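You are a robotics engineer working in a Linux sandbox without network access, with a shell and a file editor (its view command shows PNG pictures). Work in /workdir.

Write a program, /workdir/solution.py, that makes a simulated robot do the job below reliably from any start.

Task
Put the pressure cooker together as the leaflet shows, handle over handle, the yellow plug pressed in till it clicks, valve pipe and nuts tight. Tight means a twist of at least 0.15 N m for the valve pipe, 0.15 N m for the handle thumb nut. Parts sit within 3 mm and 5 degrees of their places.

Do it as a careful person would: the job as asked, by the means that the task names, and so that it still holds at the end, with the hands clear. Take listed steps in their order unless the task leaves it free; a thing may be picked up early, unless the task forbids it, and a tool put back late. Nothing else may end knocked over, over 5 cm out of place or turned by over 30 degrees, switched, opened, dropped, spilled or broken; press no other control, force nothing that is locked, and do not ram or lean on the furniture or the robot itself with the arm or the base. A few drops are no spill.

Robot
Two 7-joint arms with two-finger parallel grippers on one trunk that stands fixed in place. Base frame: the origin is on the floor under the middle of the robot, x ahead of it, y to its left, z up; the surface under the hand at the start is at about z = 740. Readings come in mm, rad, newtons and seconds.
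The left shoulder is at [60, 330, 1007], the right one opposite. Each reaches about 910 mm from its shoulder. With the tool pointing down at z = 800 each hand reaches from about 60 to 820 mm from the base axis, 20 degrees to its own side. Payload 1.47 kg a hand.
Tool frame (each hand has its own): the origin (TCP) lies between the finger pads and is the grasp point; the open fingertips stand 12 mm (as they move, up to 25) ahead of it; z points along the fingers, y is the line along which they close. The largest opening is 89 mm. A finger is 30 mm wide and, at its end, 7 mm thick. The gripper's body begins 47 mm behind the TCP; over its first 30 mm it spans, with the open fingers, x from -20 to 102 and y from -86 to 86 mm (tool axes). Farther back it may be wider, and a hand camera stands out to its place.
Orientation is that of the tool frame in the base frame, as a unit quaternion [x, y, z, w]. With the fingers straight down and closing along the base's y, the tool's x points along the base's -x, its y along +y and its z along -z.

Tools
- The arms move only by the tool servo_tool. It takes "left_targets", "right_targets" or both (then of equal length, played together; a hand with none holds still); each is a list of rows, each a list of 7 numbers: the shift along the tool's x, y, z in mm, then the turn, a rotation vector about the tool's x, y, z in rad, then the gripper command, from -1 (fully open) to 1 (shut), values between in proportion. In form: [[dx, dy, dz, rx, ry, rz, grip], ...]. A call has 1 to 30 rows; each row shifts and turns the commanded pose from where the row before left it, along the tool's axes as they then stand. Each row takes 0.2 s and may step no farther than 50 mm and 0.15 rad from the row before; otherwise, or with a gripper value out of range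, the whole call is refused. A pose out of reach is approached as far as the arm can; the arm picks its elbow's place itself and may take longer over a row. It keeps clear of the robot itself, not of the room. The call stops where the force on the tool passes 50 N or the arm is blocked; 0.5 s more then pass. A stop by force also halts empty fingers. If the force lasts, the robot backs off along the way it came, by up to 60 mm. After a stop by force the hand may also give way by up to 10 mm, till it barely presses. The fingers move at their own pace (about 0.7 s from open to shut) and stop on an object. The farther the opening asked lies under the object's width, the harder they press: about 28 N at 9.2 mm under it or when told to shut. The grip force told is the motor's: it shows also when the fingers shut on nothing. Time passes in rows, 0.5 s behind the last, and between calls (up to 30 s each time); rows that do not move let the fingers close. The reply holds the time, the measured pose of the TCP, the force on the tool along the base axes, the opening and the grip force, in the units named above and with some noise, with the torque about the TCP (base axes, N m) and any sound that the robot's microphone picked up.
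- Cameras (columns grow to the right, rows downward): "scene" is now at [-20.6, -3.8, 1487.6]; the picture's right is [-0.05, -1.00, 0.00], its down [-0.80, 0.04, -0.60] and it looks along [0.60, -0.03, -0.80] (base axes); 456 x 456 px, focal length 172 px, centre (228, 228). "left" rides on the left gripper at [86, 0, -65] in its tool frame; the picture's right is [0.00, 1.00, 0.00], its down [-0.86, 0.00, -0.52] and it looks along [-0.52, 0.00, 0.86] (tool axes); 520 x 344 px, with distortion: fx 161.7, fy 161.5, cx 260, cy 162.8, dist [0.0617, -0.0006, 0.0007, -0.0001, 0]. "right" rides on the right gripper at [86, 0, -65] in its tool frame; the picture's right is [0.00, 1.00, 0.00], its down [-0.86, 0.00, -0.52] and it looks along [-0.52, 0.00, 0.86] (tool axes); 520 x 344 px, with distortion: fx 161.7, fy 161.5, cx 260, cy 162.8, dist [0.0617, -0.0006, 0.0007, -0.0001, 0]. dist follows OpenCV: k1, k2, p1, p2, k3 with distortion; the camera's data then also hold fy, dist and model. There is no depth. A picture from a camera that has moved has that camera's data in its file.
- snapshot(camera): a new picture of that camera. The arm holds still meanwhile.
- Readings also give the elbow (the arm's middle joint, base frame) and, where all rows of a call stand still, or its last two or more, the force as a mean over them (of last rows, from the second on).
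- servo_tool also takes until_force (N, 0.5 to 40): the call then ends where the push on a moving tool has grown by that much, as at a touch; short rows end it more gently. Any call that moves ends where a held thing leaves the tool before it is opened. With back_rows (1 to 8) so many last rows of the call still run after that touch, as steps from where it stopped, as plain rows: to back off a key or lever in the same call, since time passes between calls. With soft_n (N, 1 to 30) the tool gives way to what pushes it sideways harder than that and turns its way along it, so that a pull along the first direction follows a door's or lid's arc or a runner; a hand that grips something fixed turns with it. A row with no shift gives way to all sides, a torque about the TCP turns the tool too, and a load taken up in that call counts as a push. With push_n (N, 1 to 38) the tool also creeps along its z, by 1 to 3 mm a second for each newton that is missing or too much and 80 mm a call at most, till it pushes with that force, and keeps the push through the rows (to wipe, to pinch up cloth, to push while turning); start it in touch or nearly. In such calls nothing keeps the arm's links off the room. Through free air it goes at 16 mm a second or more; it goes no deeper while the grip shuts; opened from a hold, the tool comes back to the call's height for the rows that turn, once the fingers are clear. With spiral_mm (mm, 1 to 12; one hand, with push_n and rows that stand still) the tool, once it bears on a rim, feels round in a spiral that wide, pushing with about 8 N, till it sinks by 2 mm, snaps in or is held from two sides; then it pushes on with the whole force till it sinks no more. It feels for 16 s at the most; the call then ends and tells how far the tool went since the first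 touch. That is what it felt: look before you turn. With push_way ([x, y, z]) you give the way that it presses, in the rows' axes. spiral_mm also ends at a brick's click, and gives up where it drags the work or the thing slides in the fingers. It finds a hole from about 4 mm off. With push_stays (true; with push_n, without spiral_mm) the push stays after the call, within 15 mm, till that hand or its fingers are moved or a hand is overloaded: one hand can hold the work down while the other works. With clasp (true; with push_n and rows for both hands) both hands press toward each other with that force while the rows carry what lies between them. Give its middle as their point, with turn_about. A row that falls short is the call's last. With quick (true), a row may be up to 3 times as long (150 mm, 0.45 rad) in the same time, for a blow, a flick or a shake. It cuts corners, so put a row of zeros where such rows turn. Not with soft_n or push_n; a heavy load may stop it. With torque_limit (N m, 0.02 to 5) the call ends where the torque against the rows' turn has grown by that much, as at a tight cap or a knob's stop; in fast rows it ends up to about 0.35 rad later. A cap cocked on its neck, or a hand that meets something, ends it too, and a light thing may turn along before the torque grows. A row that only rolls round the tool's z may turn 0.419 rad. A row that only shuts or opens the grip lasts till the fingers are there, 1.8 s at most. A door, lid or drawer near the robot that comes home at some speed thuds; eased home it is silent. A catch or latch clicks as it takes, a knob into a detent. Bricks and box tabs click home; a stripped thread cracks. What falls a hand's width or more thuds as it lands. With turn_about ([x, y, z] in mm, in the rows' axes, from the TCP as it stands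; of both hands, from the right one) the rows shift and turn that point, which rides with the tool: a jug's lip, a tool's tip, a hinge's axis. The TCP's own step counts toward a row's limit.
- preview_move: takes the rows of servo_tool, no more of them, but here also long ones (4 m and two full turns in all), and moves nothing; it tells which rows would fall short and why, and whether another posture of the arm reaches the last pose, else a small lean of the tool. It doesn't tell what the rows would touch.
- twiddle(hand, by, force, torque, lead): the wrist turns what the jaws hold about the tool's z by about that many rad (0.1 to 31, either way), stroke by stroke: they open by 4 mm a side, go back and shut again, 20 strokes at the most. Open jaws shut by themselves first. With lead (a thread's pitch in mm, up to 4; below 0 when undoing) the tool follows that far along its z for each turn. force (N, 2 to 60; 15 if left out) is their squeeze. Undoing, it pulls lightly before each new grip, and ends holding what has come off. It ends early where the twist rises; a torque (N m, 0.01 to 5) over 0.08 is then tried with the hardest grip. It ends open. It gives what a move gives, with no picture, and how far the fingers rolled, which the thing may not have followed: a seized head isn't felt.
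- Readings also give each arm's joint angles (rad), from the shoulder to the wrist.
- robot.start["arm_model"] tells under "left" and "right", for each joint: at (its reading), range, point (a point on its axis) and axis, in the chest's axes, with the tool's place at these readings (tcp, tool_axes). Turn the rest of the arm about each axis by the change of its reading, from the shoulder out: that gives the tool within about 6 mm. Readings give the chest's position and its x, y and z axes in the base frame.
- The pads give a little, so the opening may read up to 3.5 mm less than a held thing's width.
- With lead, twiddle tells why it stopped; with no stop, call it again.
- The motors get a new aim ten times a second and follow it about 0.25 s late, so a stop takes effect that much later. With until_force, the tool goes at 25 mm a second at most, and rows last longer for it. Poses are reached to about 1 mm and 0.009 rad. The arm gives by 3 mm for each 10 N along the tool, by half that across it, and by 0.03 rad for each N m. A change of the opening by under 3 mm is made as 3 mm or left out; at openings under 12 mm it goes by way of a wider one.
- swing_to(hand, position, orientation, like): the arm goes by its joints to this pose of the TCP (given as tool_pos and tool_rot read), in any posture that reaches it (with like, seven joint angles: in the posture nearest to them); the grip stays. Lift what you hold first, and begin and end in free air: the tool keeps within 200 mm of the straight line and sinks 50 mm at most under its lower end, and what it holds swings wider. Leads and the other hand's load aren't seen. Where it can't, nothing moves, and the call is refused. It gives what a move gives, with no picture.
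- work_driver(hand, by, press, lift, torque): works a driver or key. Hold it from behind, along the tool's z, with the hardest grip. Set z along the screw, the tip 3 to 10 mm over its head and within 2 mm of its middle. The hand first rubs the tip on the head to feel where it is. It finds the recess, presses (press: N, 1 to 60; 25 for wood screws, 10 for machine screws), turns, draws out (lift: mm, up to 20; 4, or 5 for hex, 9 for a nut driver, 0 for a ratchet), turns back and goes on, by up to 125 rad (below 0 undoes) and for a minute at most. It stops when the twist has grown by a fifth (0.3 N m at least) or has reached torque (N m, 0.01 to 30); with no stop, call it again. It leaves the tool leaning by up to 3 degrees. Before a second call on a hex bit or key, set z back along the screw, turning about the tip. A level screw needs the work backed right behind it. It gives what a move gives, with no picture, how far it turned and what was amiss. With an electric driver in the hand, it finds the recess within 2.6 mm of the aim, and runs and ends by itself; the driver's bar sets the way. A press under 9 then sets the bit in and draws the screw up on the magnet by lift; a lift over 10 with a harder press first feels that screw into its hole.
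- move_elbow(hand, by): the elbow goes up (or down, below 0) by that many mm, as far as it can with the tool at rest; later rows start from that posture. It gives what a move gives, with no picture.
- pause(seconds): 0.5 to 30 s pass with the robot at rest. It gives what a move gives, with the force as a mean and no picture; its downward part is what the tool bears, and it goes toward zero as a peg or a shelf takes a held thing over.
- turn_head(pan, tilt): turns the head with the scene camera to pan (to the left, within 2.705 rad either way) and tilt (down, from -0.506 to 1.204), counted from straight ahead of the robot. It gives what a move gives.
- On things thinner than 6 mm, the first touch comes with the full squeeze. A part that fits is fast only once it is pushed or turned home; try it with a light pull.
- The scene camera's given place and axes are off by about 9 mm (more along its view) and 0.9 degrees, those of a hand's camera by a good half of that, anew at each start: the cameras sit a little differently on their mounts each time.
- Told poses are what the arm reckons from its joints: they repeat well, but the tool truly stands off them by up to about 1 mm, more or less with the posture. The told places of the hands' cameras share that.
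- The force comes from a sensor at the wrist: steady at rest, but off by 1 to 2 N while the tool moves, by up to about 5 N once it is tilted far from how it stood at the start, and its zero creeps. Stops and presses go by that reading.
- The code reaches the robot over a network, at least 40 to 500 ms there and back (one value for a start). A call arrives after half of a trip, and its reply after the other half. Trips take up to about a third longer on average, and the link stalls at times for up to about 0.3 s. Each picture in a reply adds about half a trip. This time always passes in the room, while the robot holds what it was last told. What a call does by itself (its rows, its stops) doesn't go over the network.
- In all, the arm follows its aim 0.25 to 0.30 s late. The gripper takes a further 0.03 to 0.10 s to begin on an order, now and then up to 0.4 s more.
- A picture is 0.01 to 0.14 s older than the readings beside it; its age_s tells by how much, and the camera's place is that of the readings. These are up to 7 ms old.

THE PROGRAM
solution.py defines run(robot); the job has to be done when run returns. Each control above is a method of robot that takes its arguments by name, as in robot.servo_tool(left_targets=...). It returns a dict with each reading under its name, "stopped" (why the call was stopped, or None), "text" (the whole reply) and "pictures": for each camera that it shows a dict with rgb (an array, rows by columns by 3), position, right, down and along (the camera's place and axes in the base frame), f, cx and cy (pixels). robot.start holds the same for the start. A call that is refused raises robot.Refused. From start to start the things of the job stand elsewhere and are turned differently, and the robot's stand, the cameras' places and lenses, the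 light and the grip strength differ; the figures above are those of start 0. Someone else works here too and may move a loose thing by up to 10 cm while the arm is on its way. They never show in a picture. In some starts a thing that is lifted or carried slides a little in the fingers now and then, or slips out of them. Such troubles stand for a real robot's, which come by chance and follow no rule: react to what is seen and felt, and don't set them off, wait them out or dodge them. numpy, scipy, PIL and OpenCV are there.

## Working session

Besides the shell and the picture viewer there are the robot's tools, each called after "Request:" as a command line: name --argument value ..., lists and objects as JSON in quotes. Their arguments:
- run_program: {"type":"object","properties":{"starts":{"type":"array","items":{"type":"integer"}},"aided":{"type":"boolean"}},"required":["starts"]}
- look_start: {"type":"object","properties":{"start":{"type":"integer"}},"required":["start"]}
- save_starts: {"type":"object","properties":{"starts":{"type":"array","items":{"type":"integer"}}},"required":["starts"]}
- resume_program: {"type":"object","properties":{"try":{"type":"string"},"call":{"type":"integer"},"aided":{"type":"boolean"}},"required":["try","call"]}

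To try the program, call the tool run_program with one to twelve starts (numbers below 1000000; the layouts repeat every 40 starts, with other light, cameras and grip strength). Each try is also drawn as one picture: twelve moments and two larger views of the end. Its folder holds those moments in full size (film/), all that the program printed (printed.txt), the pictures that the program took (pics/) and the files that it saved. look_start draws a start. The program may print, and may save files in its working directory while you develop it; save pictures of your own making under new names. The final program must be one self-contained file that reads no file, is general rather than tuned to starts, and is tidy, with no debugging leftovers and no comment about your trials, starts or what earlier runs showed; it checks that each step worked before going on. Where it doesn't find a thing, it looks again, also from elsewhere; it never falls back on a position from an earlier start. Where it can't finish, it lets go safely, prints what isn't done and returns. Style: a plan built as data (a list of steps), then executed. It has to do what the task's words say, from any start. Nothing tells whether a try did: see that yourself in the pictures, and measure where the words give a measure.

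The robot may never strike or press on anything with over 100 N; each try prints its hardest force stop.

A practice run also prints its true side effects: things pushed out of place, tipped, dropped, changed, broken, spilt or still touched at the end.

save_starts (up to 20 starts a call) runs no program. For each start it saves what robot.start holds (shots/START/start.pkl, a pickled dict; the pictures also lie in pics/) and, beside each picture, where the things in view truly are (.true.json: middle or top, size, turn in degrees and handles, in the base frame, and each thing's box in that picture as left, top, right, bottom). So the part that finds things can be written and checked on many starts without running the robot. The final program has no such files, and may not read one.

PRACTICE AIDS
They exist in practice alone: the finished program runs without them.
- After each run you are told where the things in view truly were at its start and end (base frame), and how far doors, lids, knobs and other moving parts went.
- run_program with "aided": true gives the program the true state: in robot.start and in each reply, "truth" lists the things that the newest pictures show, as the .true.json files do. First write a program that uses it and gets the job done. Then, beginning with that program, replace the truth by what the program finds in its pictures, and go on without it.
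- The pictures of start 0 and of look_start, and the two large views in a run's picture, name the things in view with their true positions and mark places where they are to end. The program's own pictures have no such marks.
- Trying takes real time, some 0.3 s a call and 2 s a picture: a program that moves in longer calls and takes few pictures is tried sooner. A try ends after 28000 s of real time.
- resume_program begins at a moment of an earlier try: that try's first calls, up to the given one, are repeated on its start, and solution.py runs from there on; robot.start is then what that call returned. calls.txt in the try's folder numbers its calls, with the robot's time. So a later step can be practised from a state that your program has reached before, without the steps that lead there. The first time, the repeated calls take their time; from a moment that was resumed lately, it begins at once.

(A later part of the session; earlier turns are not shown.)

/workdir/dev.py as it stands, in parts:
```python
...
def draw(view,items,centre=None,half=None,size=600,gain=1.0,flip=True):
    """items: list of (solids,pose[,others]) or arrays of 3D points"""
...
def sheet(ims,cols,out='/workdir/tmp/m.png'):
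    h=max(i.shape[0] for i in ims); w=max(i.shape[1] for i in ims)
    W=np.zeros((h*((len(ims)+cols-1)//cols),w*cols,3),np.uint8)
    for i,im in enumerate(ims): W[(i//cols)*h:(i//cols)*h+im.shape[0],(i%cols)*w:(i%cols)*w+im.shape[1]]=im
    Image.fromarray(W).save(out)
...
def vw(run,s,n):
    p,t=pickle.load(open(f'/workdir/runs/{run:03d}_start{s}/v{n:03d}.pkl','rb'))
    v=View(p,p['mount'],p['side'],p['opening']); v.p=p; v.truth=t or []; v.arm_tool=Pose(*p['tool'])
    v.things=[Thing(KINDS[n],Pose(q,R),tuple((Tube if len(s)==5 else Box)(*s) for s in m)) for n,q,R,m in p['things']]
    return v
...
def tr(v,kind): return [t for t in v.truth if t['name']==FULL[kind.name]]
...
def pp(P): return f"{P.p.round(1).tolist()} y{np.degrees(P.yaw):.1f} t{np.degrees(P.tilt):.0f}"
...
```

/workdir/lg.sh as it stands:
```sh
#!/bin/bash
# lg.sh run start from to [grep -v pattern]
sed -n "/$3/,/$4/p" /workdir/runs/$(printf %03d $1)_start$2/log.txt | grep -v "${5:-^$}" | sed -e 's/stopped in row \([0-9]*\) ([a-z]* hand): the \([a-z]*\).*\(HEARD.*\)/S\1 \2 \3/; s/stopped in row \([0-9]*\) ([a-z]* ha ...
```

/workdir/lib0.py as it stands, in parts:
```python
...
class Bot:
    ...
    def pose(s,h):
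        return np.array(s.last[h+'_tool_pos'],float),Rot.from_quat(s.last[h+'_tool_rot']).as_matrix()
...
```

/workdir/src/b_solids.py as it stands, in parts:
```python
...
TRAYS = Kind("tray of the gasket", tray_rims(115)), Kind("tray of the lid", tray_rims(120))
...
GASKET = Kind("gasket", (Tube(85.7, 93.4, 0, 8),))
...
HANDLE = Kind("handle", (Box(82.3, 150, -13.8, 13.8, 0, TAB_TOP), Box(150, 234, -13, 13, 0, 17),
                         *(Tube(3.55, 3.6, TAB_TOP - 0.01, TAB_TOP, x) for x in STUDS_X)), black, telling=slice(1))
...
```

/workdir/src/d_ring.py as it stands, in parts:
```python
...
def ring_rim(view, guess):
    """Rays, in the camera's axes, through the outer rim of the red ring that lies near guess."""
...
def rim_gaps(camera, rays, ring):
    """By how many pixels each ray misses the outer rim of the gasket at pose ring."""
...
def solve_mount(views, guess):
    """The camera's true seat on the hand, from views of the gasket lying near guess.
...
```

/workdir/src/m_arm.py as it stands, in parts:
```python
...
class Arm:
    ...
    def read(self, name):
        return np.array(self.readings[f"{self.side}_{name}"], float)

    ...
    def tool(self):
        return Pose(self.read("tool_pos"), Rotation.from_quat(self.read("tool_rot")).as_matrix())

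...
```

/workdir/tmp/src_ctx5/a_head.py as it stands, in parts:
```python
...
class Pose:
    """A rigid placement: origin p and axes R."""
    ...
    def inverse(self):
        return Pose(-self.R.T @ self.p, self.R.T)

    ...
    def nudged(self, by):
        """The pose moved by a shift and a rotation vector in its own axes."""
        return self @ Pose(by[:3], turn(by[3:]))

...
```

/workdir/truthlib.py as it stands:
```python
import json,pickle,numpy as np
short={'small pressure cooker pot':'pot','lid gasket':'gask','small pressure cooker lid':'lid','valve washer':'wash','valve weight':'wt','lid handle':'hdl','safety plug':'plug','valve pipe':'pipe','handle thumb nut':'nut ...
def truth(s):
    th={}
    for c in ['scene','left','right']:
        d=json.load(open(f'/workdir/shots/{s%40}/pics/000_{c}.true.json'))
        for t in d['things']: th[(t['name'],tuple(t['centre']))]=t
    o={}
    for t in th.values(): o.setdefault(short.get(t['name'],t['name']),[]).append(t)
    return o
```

View /workdir/tmp/m.png

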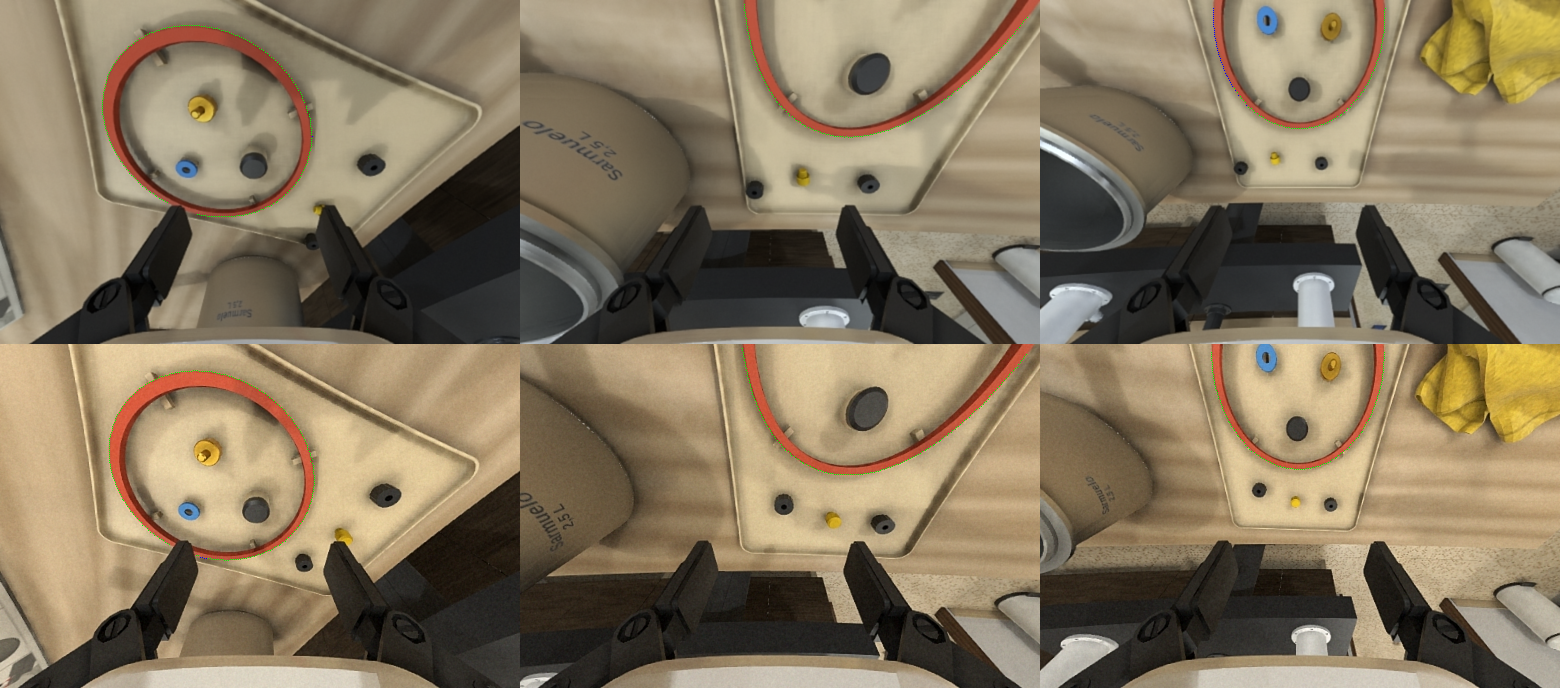

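```bash
cd /workdir && cat > tmp/g2.py <<'EOF'
exec(open('/workdir/dev.py').read())
for run,s,ns in [(44,24,range(4,9)),(44,24,range(12,17)),(44,24,range(20,25)),(44,28,range(4,9)),(44,28,range(12,17)),(44,27,range(4,9))]:
    vs=[vw(run,s,n) for n in ns]
    if 'gauge' not in vs[0].p['where']: print('skip',s,vs[0].p['where']); continue
    guess=[t for t in vs[0].things if t.kind is GASKET][0].pose.p
    m,ring,mis=solve_mount(vs,guess); print(s,m*[1,1,1,57,57,57],ring,round(mis,2))
    for v in vs:
        rim=ring_rim(v,guess); gaps=rim_gaps(v.told.nudged(m),rim,Pose(ring))
        print('  ',np.percentile(gaps,[10,50,90]),v.p['joints'],v.p.get('age_s'),(v.tool.inverse()@v.arm_tool).p, tr(v,GASKET)[0]['centre'] if tr(v,GASKET) else '')
EOF
python3 tmp/g2.py; W=150 ./lg.sh 44 24 "find the things" "stand the pot" "small\|fit\|spot" | head -50
```

```text
24 [ 5.04 -4.94 -3.5  -0.23  0.05 -0.1 ] [ 665.06 -286.32  752.  ] 0.59
   [0.17 0.28 0.42] [ 0.56  0.53 -0.54  1.8   0.33  0.91  1.09] 0.127 [ 0.19  0.02 -0.3 ] [665.0, -285.0, 756.0]
   [0.19 0.31 0.42] [ 0.15  0.46 -0.08  1.82  0.04  0.87 -1.17] 0.122 [ 0.11  0.03 -0.36] [665.0, -285.0, 756.0]
   [0.2  0.32 0.43] [ 0.43  0.25 -0.2   2.1   0.07  0.8   0.19] 0.121 [ 0.15 -0.09  0.1 ] [665.0, -285.0, 756.0]
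   [0.08 0.25 0.47] [ 0.24  0.22 -0.29  2.15  0.09  0.79 -0.11] 0.131 [ 0.26 -0.15 -0.39] [665.0, -285.0, 756.0]
   [-0.46  0.01  1.4 ] [ 0.33  0.16 -0.24  1.97  0.04  1.02  0.06] 0.109 [-0.63  0.51  0.26] [665.0, -285.0, 756.0]
24 [ 5.28 -4.57 -3.41 -0.09 -0.09  0.08] [ 664.84 -286.49  752.  ] 0.46
   [0.05 0.23 0.51] [ 0.29  0.46 -0.23  1.83  0.13  0.86  1.22] 0.128 [ 0.18 -0.54 -0.94] [665.0, -285.0, 756.0]
   [0.04 0.31 0.45] [-0.08  0.45  0.19  1.84 -0.11  0.86 -1.06] 0.113 [ 0.36 -0.17 -0.16] [665.0, -285.0, 756.0]
   [-0.    0.38  0.71] [ 0.12  0.24  0.13  2.11 -0.04  0.8   0.27] 0.109 [ 0.47  0.07 -0.47] [665.0, -285.0, 756.0]
   [-0.09  0.16  0.32] [-0.05  0.2   0.01  2.17 -0.    0.78 -0.05] 0.118 [ 0.49 -0.24 -0.47] [665.0, -285.0, 756.0]
   [-0.36 -0.01  0.81] [ 0.04  0.14  0.07  2.   -0.01  1.01  0.11] 0.13 [ 0.1   0.39 -0.16] [665.0, -285.0, 756.0]
24 [ 5.18 -4.56 -3.26 -0.16  0.15 -0.1 ] [ 664.92 -286.18  752.  ] 0.17
   [0.23 0.36 0.55] [ 0.04  0.45  0.05  1.84 -0.03  0.86  1.33] 0.136 [-0.23  0.2  -0.14] [665.0, -285.0, 756.0]
   [0.28 0.45 0.61] [-0.34  0.49  0.48  1.83 -0.28  0.89 -0.95] 0.127 [0.06 0.36 0.27] [665.0, -285.0, 756.0]
   [0.08 0.4  0.69] [-0.15  0.25  0.4   2.12 -0.13  0.8   0.34] 0.123 [ 0.16  0.22 -0.3 ] [665.0, -285.0, 756.0]
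   [0.22 0.35 0.51] [-0.31  0.2   0.27  2.17 -0.08  0.78  0.01] 0.125 [-0.15  0.08  0.23] [665.0, -285.0, 756.0]
   [0.12 0.31 0.56] [-0.21  0.15  0.33  1.99 -0.06  1.01  0.14] 0.126 [ 0.07 -0.03  0.26] [665.0, -285.0, 756.0]
28 [-0.49  1.65 -1.53  0.21  0.1  -0.43] [ 713.28 -290.73  752.  ] 0.67
   [0.2  0.38 0.55] [-0.05  0.61  0.13  1.57 -0.09  0.96  1.34] 0.095 [ 0.32 -0.46 -0.35] [714.0, -291.0, 756.0]
   [0.29 0.38 0.55] [-0.38  0.69  0.57  1.56 -0.42  1.01 -0.92] 0.097 [-0.23 -0.12 -0.14] [714.0, -291.0, 756.0]
   [0.23 0.34 0.46] [-0.18  0.4   0.41  1.92 -0.21  0.86  0.34] 0.108 [ 0.18  0.09 -0.06] [714.0, -291.0, 756.0]
   [-0.29  0.81  2.17] [-0.41  0.37  0.38  1.96 -0.18  0.84  0.05] 0.109 [ 0.43 -1.08  0.17] [714.0, -291.0, 756.0]
   [0.15 0.36 0.59] [-0.31  0.33  0.42  1.77 -0.15  1.08  0.17] 0.086 [-0.19 -0.12 -0.06] [714.0, -291.0, 756.0]
28 [ 0.48  1.3  -1.09  0.41 -0.19 -0.35] [ 713.94 -291.1   752.  ] 0.66
   [-0.02  0.16  0.37] [-0.27  0.65  0.42  1.57 -0.3   0.98  1.46] 0.084 [ 0.19 -0.12 -0.17] [714.0, -291.0, 756.0]
   [0.14 0.26 0.51] [-0.56  0.8   0.84  1.54 -0.65  1.1  -0.79] 0.096 [ 0.47 -0.17  0.31] [714.0, -291.0, 756.0]
   [0.03 0.18 0.32] [-0.45  0.48  0.72  1.9  -0.4   0.91  0.47] 0.091 [ 0.08 -0.17  0.25] [714.0, -291.0, 756.0]
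   [-0.2   0.32  1.21] [-0.7   0.44  0.7   1.94 -0.36  0.89  0.18] 0.091 [ 0.49 -0.87 -0.15] [714.0, -291.0, 756.0]
   [-0.49  0.18  1.43] [-0.58  0.4   0.75  1.76 -0.3   1.1   0.27] 0.102 [0.48 0.59 0.64] [714.0, -291.0, 756.0]
27 [ 4.99 -3.79 -3.89 -0.6  -0.74  0.02] [ 665.16 -234.94  752.  ] 0.39
   [0.09 0.25 0.54] [ 0.35  0.48 -0.21  1.78  0.13  0.88  1.3 ] 0.065 [-0.05 -0.45 -0.79] [665.0, -235.0, 756.0]
   [0.15 0.4  0.56] [-0.02  0.48  0.21  1.79 -0.13  0.88 -0.97] 0.069 [ 0.37 -0.35 -0.14] [665.0, -235.0, 756.0]
   [0.21 0.32 0.49] [ 0.26  0.28  0.07  2.05 -0.04  0.81  0.36] 0.092 [ 0.2  -0.38  0.11] [665.0, -235.0, 756.0]
   [-0.08  0.23  0.6 ] [ 0.07  0.2  -0.02  2.16  0.    0.77  0.05] 0.063 [-0.01 -0.37 -0.1 ] [665.0, -235.0, 756.0]
   [-0.14  0.15  1.06] [ 0.15  0.18  0.04  1.94 -0.01  1.02  0.2 ] 0.091 [-0.01 -0.09  0.18] [665.0, -235.0, 756.0]
 0.0 ===== find the things
 0.0 > survey [0. 0. 0.]
 5.4 . left  [ 560.8 329.7 1027.8] F [ 0. -0.3 0.6] Tz 0.03 w 88.8 
 5.4 look #1 left [560.8,329.7,1027.8] y0.1 t160 w 88.8 | 
 10.9 . right  [ 561.1 -320.7 1028.3] F [-0.5 0.3 -0.3] Tz -0.02 w 88.8 
 10.9 look #2 right [561.1,-320.7,1028.3] y-0.2 t160 w 88.8 | 
 12.8 . left  [ 399.1 449.9 1019.5] F [-0.3 0.2 0. ] Tz 0.01 w 88.8 
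 15.2 . right  [ 580.6 -1.3 1058.8] F [-0.6 0.3 0.2] Tz -0.02 w 88.8 
 15.2 look #3 right [580.6,-1.3,1058.8] y0.0 t160 w 88.8 | 
 15.2 > gauge right [ 662. -282. 752.]
 23.5 look #4 right [621.6,-282.4,836.3] y-70.0 t180 w 88.8 | gasket[665,-285,756]y-90t0 washer[690,-250,753]y-90t0 weight[625,-285,757]y-90t0 pipe[68
 28.0 look #5 right [621.4,-282.2,837.6] y70.4 t180 w 88.8 | gasket[665,-285,756]y-90t0 washer[690,-250,753]y-90t0 weight[625,-285,757]y-90t0 pipe[685
 31.9 look #6 right [542.2,-211.8,846.9] y-0.2 t180 w 88.8 | plug[517,-244,752]y8t90 nut[498,-184,752]y63t0
 34.7 look #7 right [542.3,-352.3,847.0] y0.0 t180 w 88.8 | nut[508,-323,752]y-3t0
 36.2 look #8 right [561.5,-282.0,927.1] y0.0 t180 w 88.8 | 
 36.2 ! gauge Trouble(the views of the gasket do not agree)
 36.2 !!!!! find the things Trouble(the views of the gasket do not agree)
 36.2 > recover
 36.2 > back_off
 37.8 ===== find the things
 37.8 > survey [0. 0. 0.]
 40.4 . left  [ 560.2 329.8 1028.6] F [ 0. -0.1 0.5] Tz 0.01 w 88.8 
 40.4 look #9 left [560.2,329.8,1028.6] y-0.1 t160 w 88.8 | 
 41.9 . right  [ 560.6 -320.5 1028.5] F [-0.7 0.5 -0.6] Tz -0.03 w 88.8 
 41.9 look #10 right [560.6,-320.5,1028.5] y0.1 t160 w 88.8 | 
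 44.6 . left  [ 400.5 449.7 1020.2] F [0. 0. 0.1] Tz 0.01 w 88.8 
 47.0 . right  [ 580.9 -0.8 1059.6] F [-0.3 0.2 0.2] Tz -0.02 w 88.8 
 47.0 look #11 right [580.9,-0.8,1059.6] y0.0 t160 w 88.8 | 
 47.0 > gauge right [ 658. -282. 752.]
 54.2 look #12 right [618.6,-281.5,837.4] y-70.0 t180 w 88.8 | gasket[665,-285,756]y-90t0 washer[690,-250,753]y-90t0 weight[625,-285,757]y-90t0 pipe[6
 58.6 look #13 right [618.4,-281.8,837.3] y70.0 t180 w 88.8 | gasket[665,-285,756]y-90t0 washer[690,-250,753]y-90t0 weight[625,-285,757]y-90t0 pipe[68
 62.5 look #14 right [538.9,-211.9,848.0] y0.1 t180 w 88.8 | plug[517,-244,752]y8t90 nut[498,-184,752]y63t0
 65.4 look #15 right [538.9,-352.1,847.6] y0.1 t180 w 88.8 | nut[508,-323,752]y-3t0
 66.9 look #16 right [557.6,-282.0,926.4] y0.0 t180 w 88.8 | 
 66.9 ! gauge Trouble(the views of the gasket do not agree)
 66.9 !!!!! find the things Trouble(the views of the gasket do not agree)
 66.9 > recover
 66.9 > back_off
 68.5 ===== find the things
 68.5 > survey [0. 0. 0.]
 71.3 . left  [ 560.1 330.1 1027.7] F [-0.1 -0.5 0.5] Tz 0.04 w 88.8 
 71.3 look #17 left [560.1,330.1,1027.7] y-0.2 t160 w 88.8 | 
 73.5 . right  [ 561.5 -320.2 1027.8] F [-0.6 0.5 -0.2] Tz -0.03 w 88.8 
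 73.5 look #18 right [561.5,-320.2,1027.8] y-0.0 t160 w 88.8 | 
 76.2 . left  [ 399.7 449.4 1019.6] F [0.1 0. 0.1] Tz 0.01 w 88.8 
 78.7 . right  [ 580.9 0.4 1058.1] F [-0.9 0.9 -0.6] Tz -0.04 w 88.8 
 78.7 look #19 right [580.9,0.4,1058.1] y0.0 t160 w 88.8 | 
 78.7 > gauge right [ 658. -282. 752.]
 87.5 look #20 right [617.5,-282.8,837.2] y-70.2 t180 w 88.8 | gasket[665,-285,756]y-90t0 washer[690,-250,753]y-90t0 weight[625,-285,757]y-90t0 pipe[6
 92.2 look #21 right [618.0,-282.5,837.6] y70.0 t180 w 88.8 | gasket[665,-285,756]y-90t0 washer[690,-250,753]y-90t0 weight[625,-285,757]y-90t0 pipe[68
```

```bash
cd /workdir && cat runs/044_start24/printed.txt | head -30; W=190 ./lg.sh 44 24 "lay the gasket" "gauge the left" "spot_turn" | head -120
```

```text
find the things: the views of the gasket do not agree
find the things: the views of the gasket do not agree
lay the gasket on the pot: the fingers missed the gasket
lay the gasket on the pot: there is no room to take the gasket
lay the gasket on the pot: the gasket is no longer where it was seen
lay the gasket on the pot: the gasket is no longer where it was seen
put the washer on: the fingers missed the washer
put the washer on: the washer did not go on its seat
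put the lid handle on: the fingers missed the handle
put the lid handle on: there is no room to take the handle
put the lid handle on: there is no room to take the handle
put the lid handle on: there is no room to take the handle
put the lid handle on: there is no room to take the handle
put the lid handle on: there is no room to take the handle
Not done: put the lid handle on; screw the inner thumb nut tight; screw the outer thumb nut tight; square handle over handle
 125.2 ===== lay the gasket on the pot
 125.2 > find pot
 126.6 look #28 right [454.0,-6.6,997.0] y29.2 t180 w 50.5 | 
 126.6 fit [538.7,-20.8,740.0] y119.2 t0 share 0.63
 126.6 < find pot [538.7,-20.8,740.0] y119.2 t0
 126.6 > find gasket
 130.4 look #29 right [598.2,-286.0,880.3] y0.1 t180 w 50.5 | 
 130.4 fit_ring [664.4,-286.2,752.0] y0.0 t0 0.0 misfit 0.08
 130.4 < find gasket [664.4,-286.2,752.0] y0.0 t0
 130.4 > take right gasket [664.4,-286.2,752.0] y0.0 t0 ([687.6,-199.6,777.4] y-15.0 t180,30,8.30)
 131.9 . right  [ 597.9 -286.4 879.9] F [ 0.2 -0.1 -0.1] Tz 0.01 w 30.4 
 135.9 look #30 right [688.2,-199.8,809.7] y-15.3 t180 w 30.4 | gasket[665,-285,756]y-90t0 washer[690,-250,753]y-90t0 weight[625,-285,757]y-90t0
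 135.9 fit_ring [665.3,-286.4,752.0] y0.0 t0 0.0 misfit 0.16
 137.8 . right {uf: 5} [ 687.8 -199.8 780.7] F [ 0.2 -0.3 -0.2] Tz 0.01 w 30.4 
 139.6 . right {uf: 4} [ 687.6 -199.6 777.5] F [ 0.1 -0.1 -0.2] Tz 0.0 w 30.4 
 140.8 . right  [ 687.5 -199.7 777.3] F [-0.1 -0.3 -0.1] Tz 0.0 w 8.9 
 140.8 < take [-0.3,89.6,26.0] y-14.8 t180
 144.8 look #31 right [561.9,64.8,918.4] y-14.7 t180 w 8.9 | gasket[539,-21,897]y-90t0
 144.8 fit [539.3,-21.2,740.0] y111.5 t0 share 0.54
 152.1 . right {uf: 3} [561.7 65.8 887.6] F [0.1 0. 0.1] Tz 0.01 w 8.9 S9 force
 153.1 . right  [561.6 65.7 887.5] F [0. 0. 0.1] Tz 0.0 w 20.1 
 154.1 > find pot
 156.2 look #32 right [453.7,-6.8,997.1] y29.1 t180 w 20.1 | 
 156.2 fit [537.2,-18.6,740.0] y118.9 t0 share 0.60
 156.2 < find pot [537.2,-18.6,740.0] y118.9 t0
 156.2 > find gasket
 159.9 look #33 right [570.8,-79.8,985.0] y117.6 t180 w 20.1 | 
 165.2 look #34 right [496.1,30.6,984.9] y-52.1 t180 w 20.1 | 
 168.4 look #35 right [483.3,-58.5,985.6] y33.0 t180 w 20.1 | 
 168.4 fit_ring [542.1,-19.6,859.0] y-0.0 t3 2.5 misfit 0.40
 168.4 < find gasket [542.1,-19.6,859.0] y-0.0 t3
 168.4 > take right gasket [542.1,-19.6,859.0] y-0.0 t3 ([456.8,4.1,889.6] y75.0 t177,30,8.30)
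 169.8 . right  [483.3 -58.5 985.4] F [ 0.1 0. -0.2] Tz 0.0 w 30.0 
 171.8 look #36 right [456.9,4.4,921.9] y75.1 t177 w 30.0 | gasket[539,-20,861]y-90t0
 171.8 fit_ring [540.4,-19.2,859.1] y-0.0 t3 2.5 misfit 0.54
 173.7 . right {uf: 5} [457. 3.5 892.6] F [ 0.1 -0.2 0. ] Tz 0.0 w 30.0 
 175.5 . right {uf: 4} [457. 3.9 889.2] F [ 0.2 -0.2 -0.3] Tz 0.0 w 30.0 
 176.5 . right  [456.8 4.2 889.9] F [ 0.2 -0.3 0.1] Tz 0.0 w 0.0 
 176.5 ! take Trouble(the fingers missed the gasket)
 176.5 !!!!! lay the gasket on the pot Trouble(the fingers missed the gasket)
 176.5 > recover
 176.5 > back_off
 177.5 . right  [456.8 4.2 889.9] F [ 0.4 -0.4 0. ] Tz 0.01 w 11.9 
 178.9 ===== lay the gasket on the pot
 178.9 > find pot
 181.0 look #37 right [452.0,-3.7,997.5] y28.5 t180 w 11.9 | 
 181.0 fit [536.1,-19.0,740.0] y118.7 t0 share 0.60
 181.0 < find pot [536.1,-19.0,740.0] y118.7 t0
 181.0 > find gasket
 184.8 look #38 right [574.0,-78.8,987.7] y117.5 t180 w 11.9 | 
 190.1 look #39 right [500.4,32.5,987.4] y-52.1 t180 w 11.9 | 
 193.3 look #40 right [486.1,-56.5,987.4] y33.1 t180 w 11.9 | 
 193.3 fit_ring [540.1,-19.1,858.4] y0.0 t1 0.9 misfit 0.25
 193.3 < find gasket [540.1,-19.1,858.4] y0.0 t1
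 193.3 !!!!! lay the gasket on the pot Trouble(there is no room to take the gasket)
 193.3 > recover
 193.3 > back_off
 193.3 ===== lay the gasket on the pot
 193.3 > find pot
 195.0 look #41 right [451.8,-3.8,996.8] y28.6 t180 w 11.9 | 
 195.0 fit [537.1,-17.7,740.0] y119.1 t0 share 0.56
 195.0 < find pot [537.1,-17.7,740.0] y119.1 t0
 195.0 > find gasket
 198.8 look #42 right [572.2,-78.3,986.3] y117.3 t180 w 11.9 | 
 204.1 look #43 right [497.5,32.5,986.7] y-52.1 t180 w 11.9 | 
 207.1 look #44 right [484.3,-56.2,986.6] y32.8 t180 w 11.9 | 
 207.1 fit_ring [541.1,-21.1,857.9] y0.0 t3 2.8 misfit 0.23
 207.1 < find gasket [541.1,-21.1,857.9] y0.0 t3
 207.1 > take right gasket [541.1,-21.1,857.9] y0.0 t3 ([497.5,55.8,889.0] y30.0 t177,30,8.30)
 208.6 . right  [484.8 -56.4 986.8] F [ 0. 0.2 -0.3] Tz 0.01 w 30.0 
 210.0 look #45 right [497.6,55.1,921.2] y29.8 t177 w 30.0 | pot[505,41,805]y120t0 gasket[539,-20,861]y-90t0
 210.0 fit_ring [539.9,-20.6,858.0] y0.0 t3 2.8 misfit 0.72
 210.0 ! take Trouble(the gasket is no longer where it was seen)
 210.0 !!!!! lay the gasket on the pot Trouble(the gasket is no longer where it was seen)
 210.0 > recover
 210.0 > back_off
 211.5 ===== lay the gasket on the pot
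 211.5 > find pot
 212.7 look #46 right [451.4,-3.6,996.0] y29.1 t180 w 30.0 | 
 212.7 fit [539.9,-19.9,740.0] y119.4 t0 share 0.61
 212.7 < find pot [539.9,-19.9,740.0] y119.4 t0
 212.7 > find gasket
 216.3 look #47 right [573.0,-79.7,986.0] y117.5 t180 w 30.0 | 
 221.6 look #48 right [499.5,31.3,985.9] y-51.6 t180 w 30.0 | 
 224.8 look #49 right [485.0,-58.7,986.0] y32.7 t180 w 30.0 | 
 224.8 fit_ring [541.5,-20.2,858.2] y0.0 t2 2.4 misfit 0.29
 224.8 < find gasket [541.5,-20.2,858.2] y0.0 t2
 224.8 > take right gasket [541.5,-20.2,858.2] y0.0 t2 ([453.1,-19.9,889.2] y90.0 t178,30,8.30)
 228.7 look #50 right [453.3,-20.2,920.7] y90.3 t178 w 30.0 | gasket[539,-20,861]y-90t0
 228.7 fit_ring [539.6,-19.7,858.3] y0.0 t2 2.4 misfit 0.87
 228.7 ! take Trouble(the gasket is no longer where it was seen)
 228.7 !!!!! lay the gasket on the pot Trouble(the gasket is no longer where it was seen)
 228.7 > recover
 228.7 > back_off
 230.2 ===== lay the gasket on the pot
 230.2 > find pot
 232.6 look #51 right [454.4,-5.0,997.8] y29.1 t180 w 30.0 | 
 232.6 fit [536.6,-19.4,740.0] y118.4 t0 share 0.59
 232.6 < find pot [536.6,-19.4,740.0] y118.4 t0
 232.6 > find gasket
 236.2 look #52 right [573.3,-79.4,986.9] y117.2 t180 w 30.0 | 
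 241.4 look #53 right [499.8,31.5,986.2] y-52.0 t180 w 30.0 | 
 244.5 look #54 right [485.9,-57.3,987.0] y32.6 t180 w 30.0 | 
 244.5 fit_ring [538.9,-19.5,857.8] y0.1 t1 1.4 misfit 0.27
 244.5 < find gasket [538.9,-19.5,857.8] y0.1 t1
 244.5 ===== gauge the left camera
```

```bash
cd /workdir && W=170 ./lg.sh 44 24 "= put the washer" "screw the valve" "spot_turn\|coverage" | head -48; echo; W=170 ./lg.sh 44 24 "= put the lid handle" "let go" "spot_turn\|coverage" | head -75
```

```text
 438.0 ===== put the washer on
 438.0 > bears seat washer
 438.0 < bears False
 438.0 > sight right seat washer
 439.4 look #77 right [482.0,-54.5,969.4] y29.5 t180 w 39.9 | lid[530,1,877]y120t0
 439.4 fit [542.1,-19.7,853.3] y120.4 t0 share 0.76
 439.4 fit [541.9,-19.6,853.3] y120.4 t0 share 0.91
 439.4 < sight [541.9,-19.6,888.9] y120.4 t0
 439.4 > find washer
 443.1 look #78 right [622.4,-254.2,822.3] y0.1 t180 w 39.9 | washer[690,-250,753]y-90t0 weight[625,-285,757]y-90t0 pipe[685,-320,759]y-90t0
 443.1 small valve pipe[683.4,-322.1,758.6]t0 washer[689.1,-252.1,753.5]t0 weight[612.7,-289.9,757.9]t90
 443.1 fit [688.9,-251.8,752.0] y0.0 t0 share 0.99
 443.1 < find washer [688.9,-251.8,752.0] y0.0 t0
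 443.1 > take right washer [688.9,-251.8,752.0] y0.0 t0 ([688.9,-251.8,776.4] y-0.0 t180,37.80,21.80)
 444.9 . right  [ 621.7 -253.7 822.2] F [-0.1 -0.4 -0.2] Tz -0.01 w 37.0 
 447.0 look #79 right [689.2,-252.2,808.9] y-0.0 t180 w 37.0 | washer[690,-250,753]y-90t0 weight[625,-285,757]y-90t0 pipe[685,-320,759]y-90t0
 449.1 . right {uf: 5} [ 688.8 -251.7 779.1] F [ 0. -0.4 0.1] Tz -0.01 w 37.0 
 450.9 . right {uf: 4} [ 688.8 -251.8 776.9] F [-0.1 -0.4 0. ] Tz -0.01 w 37.0 
 452.1 . right  [ 688.7 -252.1 777.3] F [ 0.2 -0.4 0.3] Tz -0.01 w 0.0 S1 held
 452.1 ! take Trouble(the fingers missed the washer)
 452.1 !!!!! put the washer on Trouble(the fingers missed the washer)
 452.1 > recover
 452.1 > back_off
 453.1 . right  [ 688.4 -252.2 777.4] F [-0.3 -0.2 0. ] Tz -0.01 w 11.9 
 454.5 > mend_lid
 454.5 > lid_is_askew
 461.6 . left  [529.8 -84.5 993.9] F [ 0.4 -0.1 -0.1] Tz 0.01 w 56.4 
 461.6 look #80 left [529.8,-84.5,993.9] y78.9 t180 w 56.4 | plug[567,-62,884]y-162t0
 469.2 look #81 left [599.9,14.7,992.1] y-150.5 t180 w 56.4 | 
 473.2 look #82 left [486.9,19.7,992.7] y-35.7 t180 w 56.4 | 
 473.2 fit [541.3,-19.9,854.6] y120.4 t0 share 0.78
 473.2 fit [544.5,-18.9,855.1] y120.4 t5 share 0.65
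 473.2 fit [542.5,-15.9,855.0] y120.5 t5 share 0.63
 473.2 fit [539.5,-16.5,854.9] y120.4 t5 share 0.60
 473.2 fit [538.1,-19.5,855.2] y120.3 t4 share 0.66
 473.2 fit [538.9,-22.3,855.0] y120.4 t4 share 0.66
 473.2 fit [541.2,-24.8,855.3] y120.4 t7 share 0.61
 473.2 fit [544.1,-24.4,855.2] y120.3 t7 share 0.64
 473.2 fit [544.8,-21.6,855.2] y120.3 t6 share 0.62
 473.2 fit [550.6,-19.0,860.3] y120.4 t12 share 0.44
 473.2 fit [545.0,-13.7,858.4] y120.9 t10 share 0.46
 473.2 fit [545.5,-28.1,859.5] y120.5 t14 share 0.50
 473.2 fit [549.0,-22.5,858.9] y119.8 t13 share 0.53
 473.2 fit [536.2,-28.4,860.6] y120.4 t12 share 0.49
 473.2 fit [541.8,-30.4,858.9] y121.0 t12 share 0.46
 473.2 fit [550.7,-27.8,861.1] y120.5 t13 share 0.41
 473.2 fit [550.0,-27.3,860.3] y119.7 t14 share 0.51
 473.2 fit [554.8,-19.5,864.9] y120.4 t17 share 0.37

 972.0 ===== put the lid handle on
 972.0 > bears seat handle
 972.0 < bears False
 972.0 > sight left seat handle
 979.1 . left  [426.1 43.6 968.5] F [ 0. -0.5 0.1] Tz 0.03 w 60.4 
 980.7 look #114 left [425.1,42.5,965.5] y28.4 t180 w 60.4 | 
 980.7 fit [537.4,-27.2,853.3] y118.1 t0 share 0.67
 980.7 < sight [537.4,-27.2,870.3] y118.1 t0
 980.7 > find handle
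 984.7 look #115 left [417.8,315.4,876.9] y7.6 t180 w 60.4 | 
 984.7 fit [462.6,481.4,744.0] y-81.9 t0 share 0.88
 984.7 < find handle [462.6,481.4,744.0] y-81.9 t0
 984.7 > take left handle [462.6,481.4,744.0] y-81.9 t0 ([483.1,337.9,770.6] y98.1 t180,46,27.50)
 986.3 . left  [417.6 315.3 877.2] F [ 0. -0.6 0.2] Tz 0.04 w 46.5 
 990.3 look #116 left [483.3,338.2,802.0] y98.5 t180 w 46.5 | handle[485,325,753]y-82t0
 990.3 fit [462.9,481.8,744.0] y-82.3 t0 share 0.89
 992.3 . left {uf: 5} [483.6 337.6 773.3] F [-0.1 -0.4 0.1] Tz 0.04 w 46.5 
 994.1 . left {uf: 4} [482.7 337.5 771. ] F [ 0. -0.4 0.3] Tz 0.04 w 46.5 
 999.7 . left  [482.5 338.1 771. ] F [-1. -0.9 0.3] Tz 0.05 w 30.7 
 999.7 ! take Trouble(the fingers missed the handle)
 999.7 !!!!! put the lid handle on Trouble(the fingers missed the handle)
 999.7 > recover
 999.7 > back_off
1000.7 . left  [482.6 338.1 771.1] F [ 0.1 -0.8 0.1] Tz 0.03 w 42.9 
1002.1 > mend_lid
1002.1 > lid_is_askew
1005.4 look #117 left [524.3,-93.7,991.8] y78.2 t180 w 42.9 | weight[538,-24,919]y-90t0 plug[561,-69,884]y-164t0
1012.1 look #118 left [596.5,5.4,991.5] y-151.6 t180 w 42.9 | weight[538,-24,919]y-90t0
1016.0 look #119 left [483.6,12.3,991.9] y-36.6 t180 w 42.9 | weight[538,-24,919]y-90t0
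1016.0 fit [536.8,-25.2,854.3] y118.1 t0 share 0.67
1016.0 fit [531.7,-29.5,855.7] y118.0 t6 share 0.42
1016.0 fit [534.6,-32.0,854.3] y118.2 t6 share 0.45
1016.0 fit [540.2,-29.0,855.5] y118.0 t5 share 0.53
1016.0 fit [542.9,-27.8,856.0] y118.0 t5 share 0.44
1016.0 fit [543.1,-21.1,855.9] y118.0 t6 share 0.42
1016.0 fit [539.0,-18.0,854.6] y118.2 t6 share 0.47
1016.0 fit [539.5,-29.6,854.7] y118.0 t7 share 0.51
1016.0 fit [540.4,-26.7,854.8] y117.9 t5 share 0.51
1016.0 fit [526.6,-32.4,861.6] y118.0 t10 share 0.42
1016.0 fit [533.6,-36.6,859.9] y118.5 t10 share 0.44
1016.0 fit [543.4,-35.7,860.8] y117.9 t10 share 0.45
1016.0 fit [547.4,-28.4,860.9] y117.5 t11 share 0.44
1016.0 fit [546.3,-18.1,861.6] y118.0 t10 share 0.42
1016.0 fit [540.0,-13.1,860.9] y118.5 t10 share 0.47
1016.0 fit [531.5,-13.3,861.6] y118.0 t11 share 0.44
1016.0 fit [523.5,-21.0,860.3] y117.5 t11 share 0.45
1016.0 fit [523.3,-33.3,866.9] y118.0 t15 share 0.44
1016.0 fit [531.7,-38.9,866.8] y119.2 t16 share 0.38
1016.0 fit [543.8,-38.9,866.0] y118.2 t16 share 0.43
1016.0 fit [553.0,-29.6,865.7] y116.9 t16 share 0.39
1016.0 fit [552.6,-15.5,865.1] y118.0 t16 share 0.39
1016.0 fit [543.2,-6.8,864.0] y119.3 t17 share 0.42
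1016.0 fit [528.9,-9.1,865.7] y117.9 t16 share 0.42
1016.0 fit [519.8,-18.5,865.8] y116.9 t17 share 0.43
1016.0 fit [536.7,-25.3,854.2] y118.2 t0 share 0.71
1016.0 < lid_is_askew False
1016.0 ===== put the lid handle on
1016.0 > bears seat handle
1016.0 < bears False
1016.0 > sight left seat handle
1022.9 look #120 left [425.3,42.8,964.1] y27.8 t180 w 42.9 | 
1022.9 fit [536.9,-26.2,853.3] y118.2 t0 share 0.67
1022.9 < sight [536.9,-26.2,870.3] y118.2 t0
1022.9 > find handle
1027.0 look #121 left [418.7,314.6,876.7] y8.1 t180 w 42.9 | 
1027.0 fit [464.7,482.1,744.0] y-82.1 t0 share 0.92
1027.0 < find handle [464.7,482.1,744.0] y-82.1 t0
1027.0 !!!!! put the lid handle on Trouble(there is no room to take the handle)
1027.0 > recover
1027.0 > back_off
1029.2 > mend_lid
1029.2 > lid_is_askew
1032.4 look #122 left [523.4,-91.7,991.7] y77.8 t180 w 42.9 | weight[538,-24,919]y-90t0 plug[561,-69,884]y-164t0
1039.1 look #123 left [595.3,6.7,992.6] y-151.6 t180 w 42.9 | weight[538,-24,919]y-90t0
1042.9 look #124 left [482.4,13.0,992.8] y-36.7 t180 w 42.9 | weight[538,-24,919]y-90t0
```

```bash
cd /workdir && cat > tmp/g3.py <<'EOF'
exec(open('/workdir/dev.py').read())
ims=[]
for n in (115,116,121):
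    v=vw(44,24,n)
    print([(t.kind.name,pp(t.pose)) for t in v.things if t.kind in (*TRAYS,HANDLE)], [(t['name'],t['centre'],t['yaw']) for t in v.truth if 'tray' in t['name'] or 'lid handle' in t['name']])
    ims.append(draw(v,[(t.solids,t.pose) for t in v.things if t.kind in (TRAYS[1],HANDLE)],centre=(260,172),half=260,size=520,flip=False)[88:-88])
sheet(ims,3)
EOF
python3 tmp/g3.py; python3 -c "
from truthlib import *
t=truth(24)
for k,v in t.items(): print(k,[(x['centre'],x['yaw'],x['size']) for x in v])"
```

```text
[('tray of the gasket', '[614.7, -287.4, 740.0] y0.2 t0'), ('tray of the lid', '[623.1, 375.5, 740.0] y6.5 t0'), ('handle', '[463.0, 481.6, 744.0] y-82.5 t0')] [('lid handle', [485.0, 325.0, 753.0], -82.0), ('brown tray', [624.0, 378.0, 746.0], -83.0), ('beige tray', [615.0, -285.0, 746.0], -90.0)]
[('tray of the gasket', '[614.7, -287.4, 740.0] y0.2 t0'), ('tray of the lid', '[623.1, 375.5, 740.0] y6.5 t0'), ('handle', '[462.6, 481.4, 744.0] y-81.9 t0')] [('lid handle', [485.0, 325.0, 753.0], -82.0), ('brown tray', [624.0, 378.0, 746.0], -83.0), ('beige tray', [615.0, -285.0, 746.0], -90.0)]
[('tray of the gasket', '[614.7, -287.4, 740.0] y0.2 t0'), ('tray of the lid', '[623.1, 375.5, 740.0] y6.5 t0'), ('handle', '[462.6, 481.4, 744.0] y-81.9 t0')] [('lid handle', [486.0, 326.0, 753.0], -82.0), ('brown tray', [627.0, 383.0, 746.0], -82.0), ('beige tray', [615.0, -285.0, 746.0], -90.0)]
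pot [([593.0, 19.0, 805.0], 35.0, [330.0, 189.0, 130.0])]
gask [([665.0, -285.0, 756.0], -90.0, [187.0, 187.0, 8.0])]
lid [([650.0, 381.0, 767.0], -173.0, [246.0, 199.0, 47.0])]
wash [([690.0, -250.0, 753.0], -90.0, [22.0, 22.0, 3.0])]
wt [([625.0, -285.0, 757.0], -90.0, [28.0, 28.0, 26.0])]
hdl [([485.0, 325.0, 753.0], -82.0, [153.0, 28.0, 18.0])]
plug [([517.0, -244.0, 752.0], 8.0, [16.0, 16.0, 20.0])]
pipe [([685.0, -320.0, 759.0], -90.0, [22.0, 22.0, 30.0])]
nut [([498.0, -184.0, 752.0], 63.0, [22.0, 22.0, 16.0]), ([508.0, -323.0, 752.0], -3.0, [22.0, 22.0, 16.0])]
beige tray [([615.0, -285.0, 746.0], -90.0, [230.0, 330.0, 12.0])]
brown tray [([624.0, 378.0, 746.0], -83.0, [240.0, 330.0, 12.0])]
```

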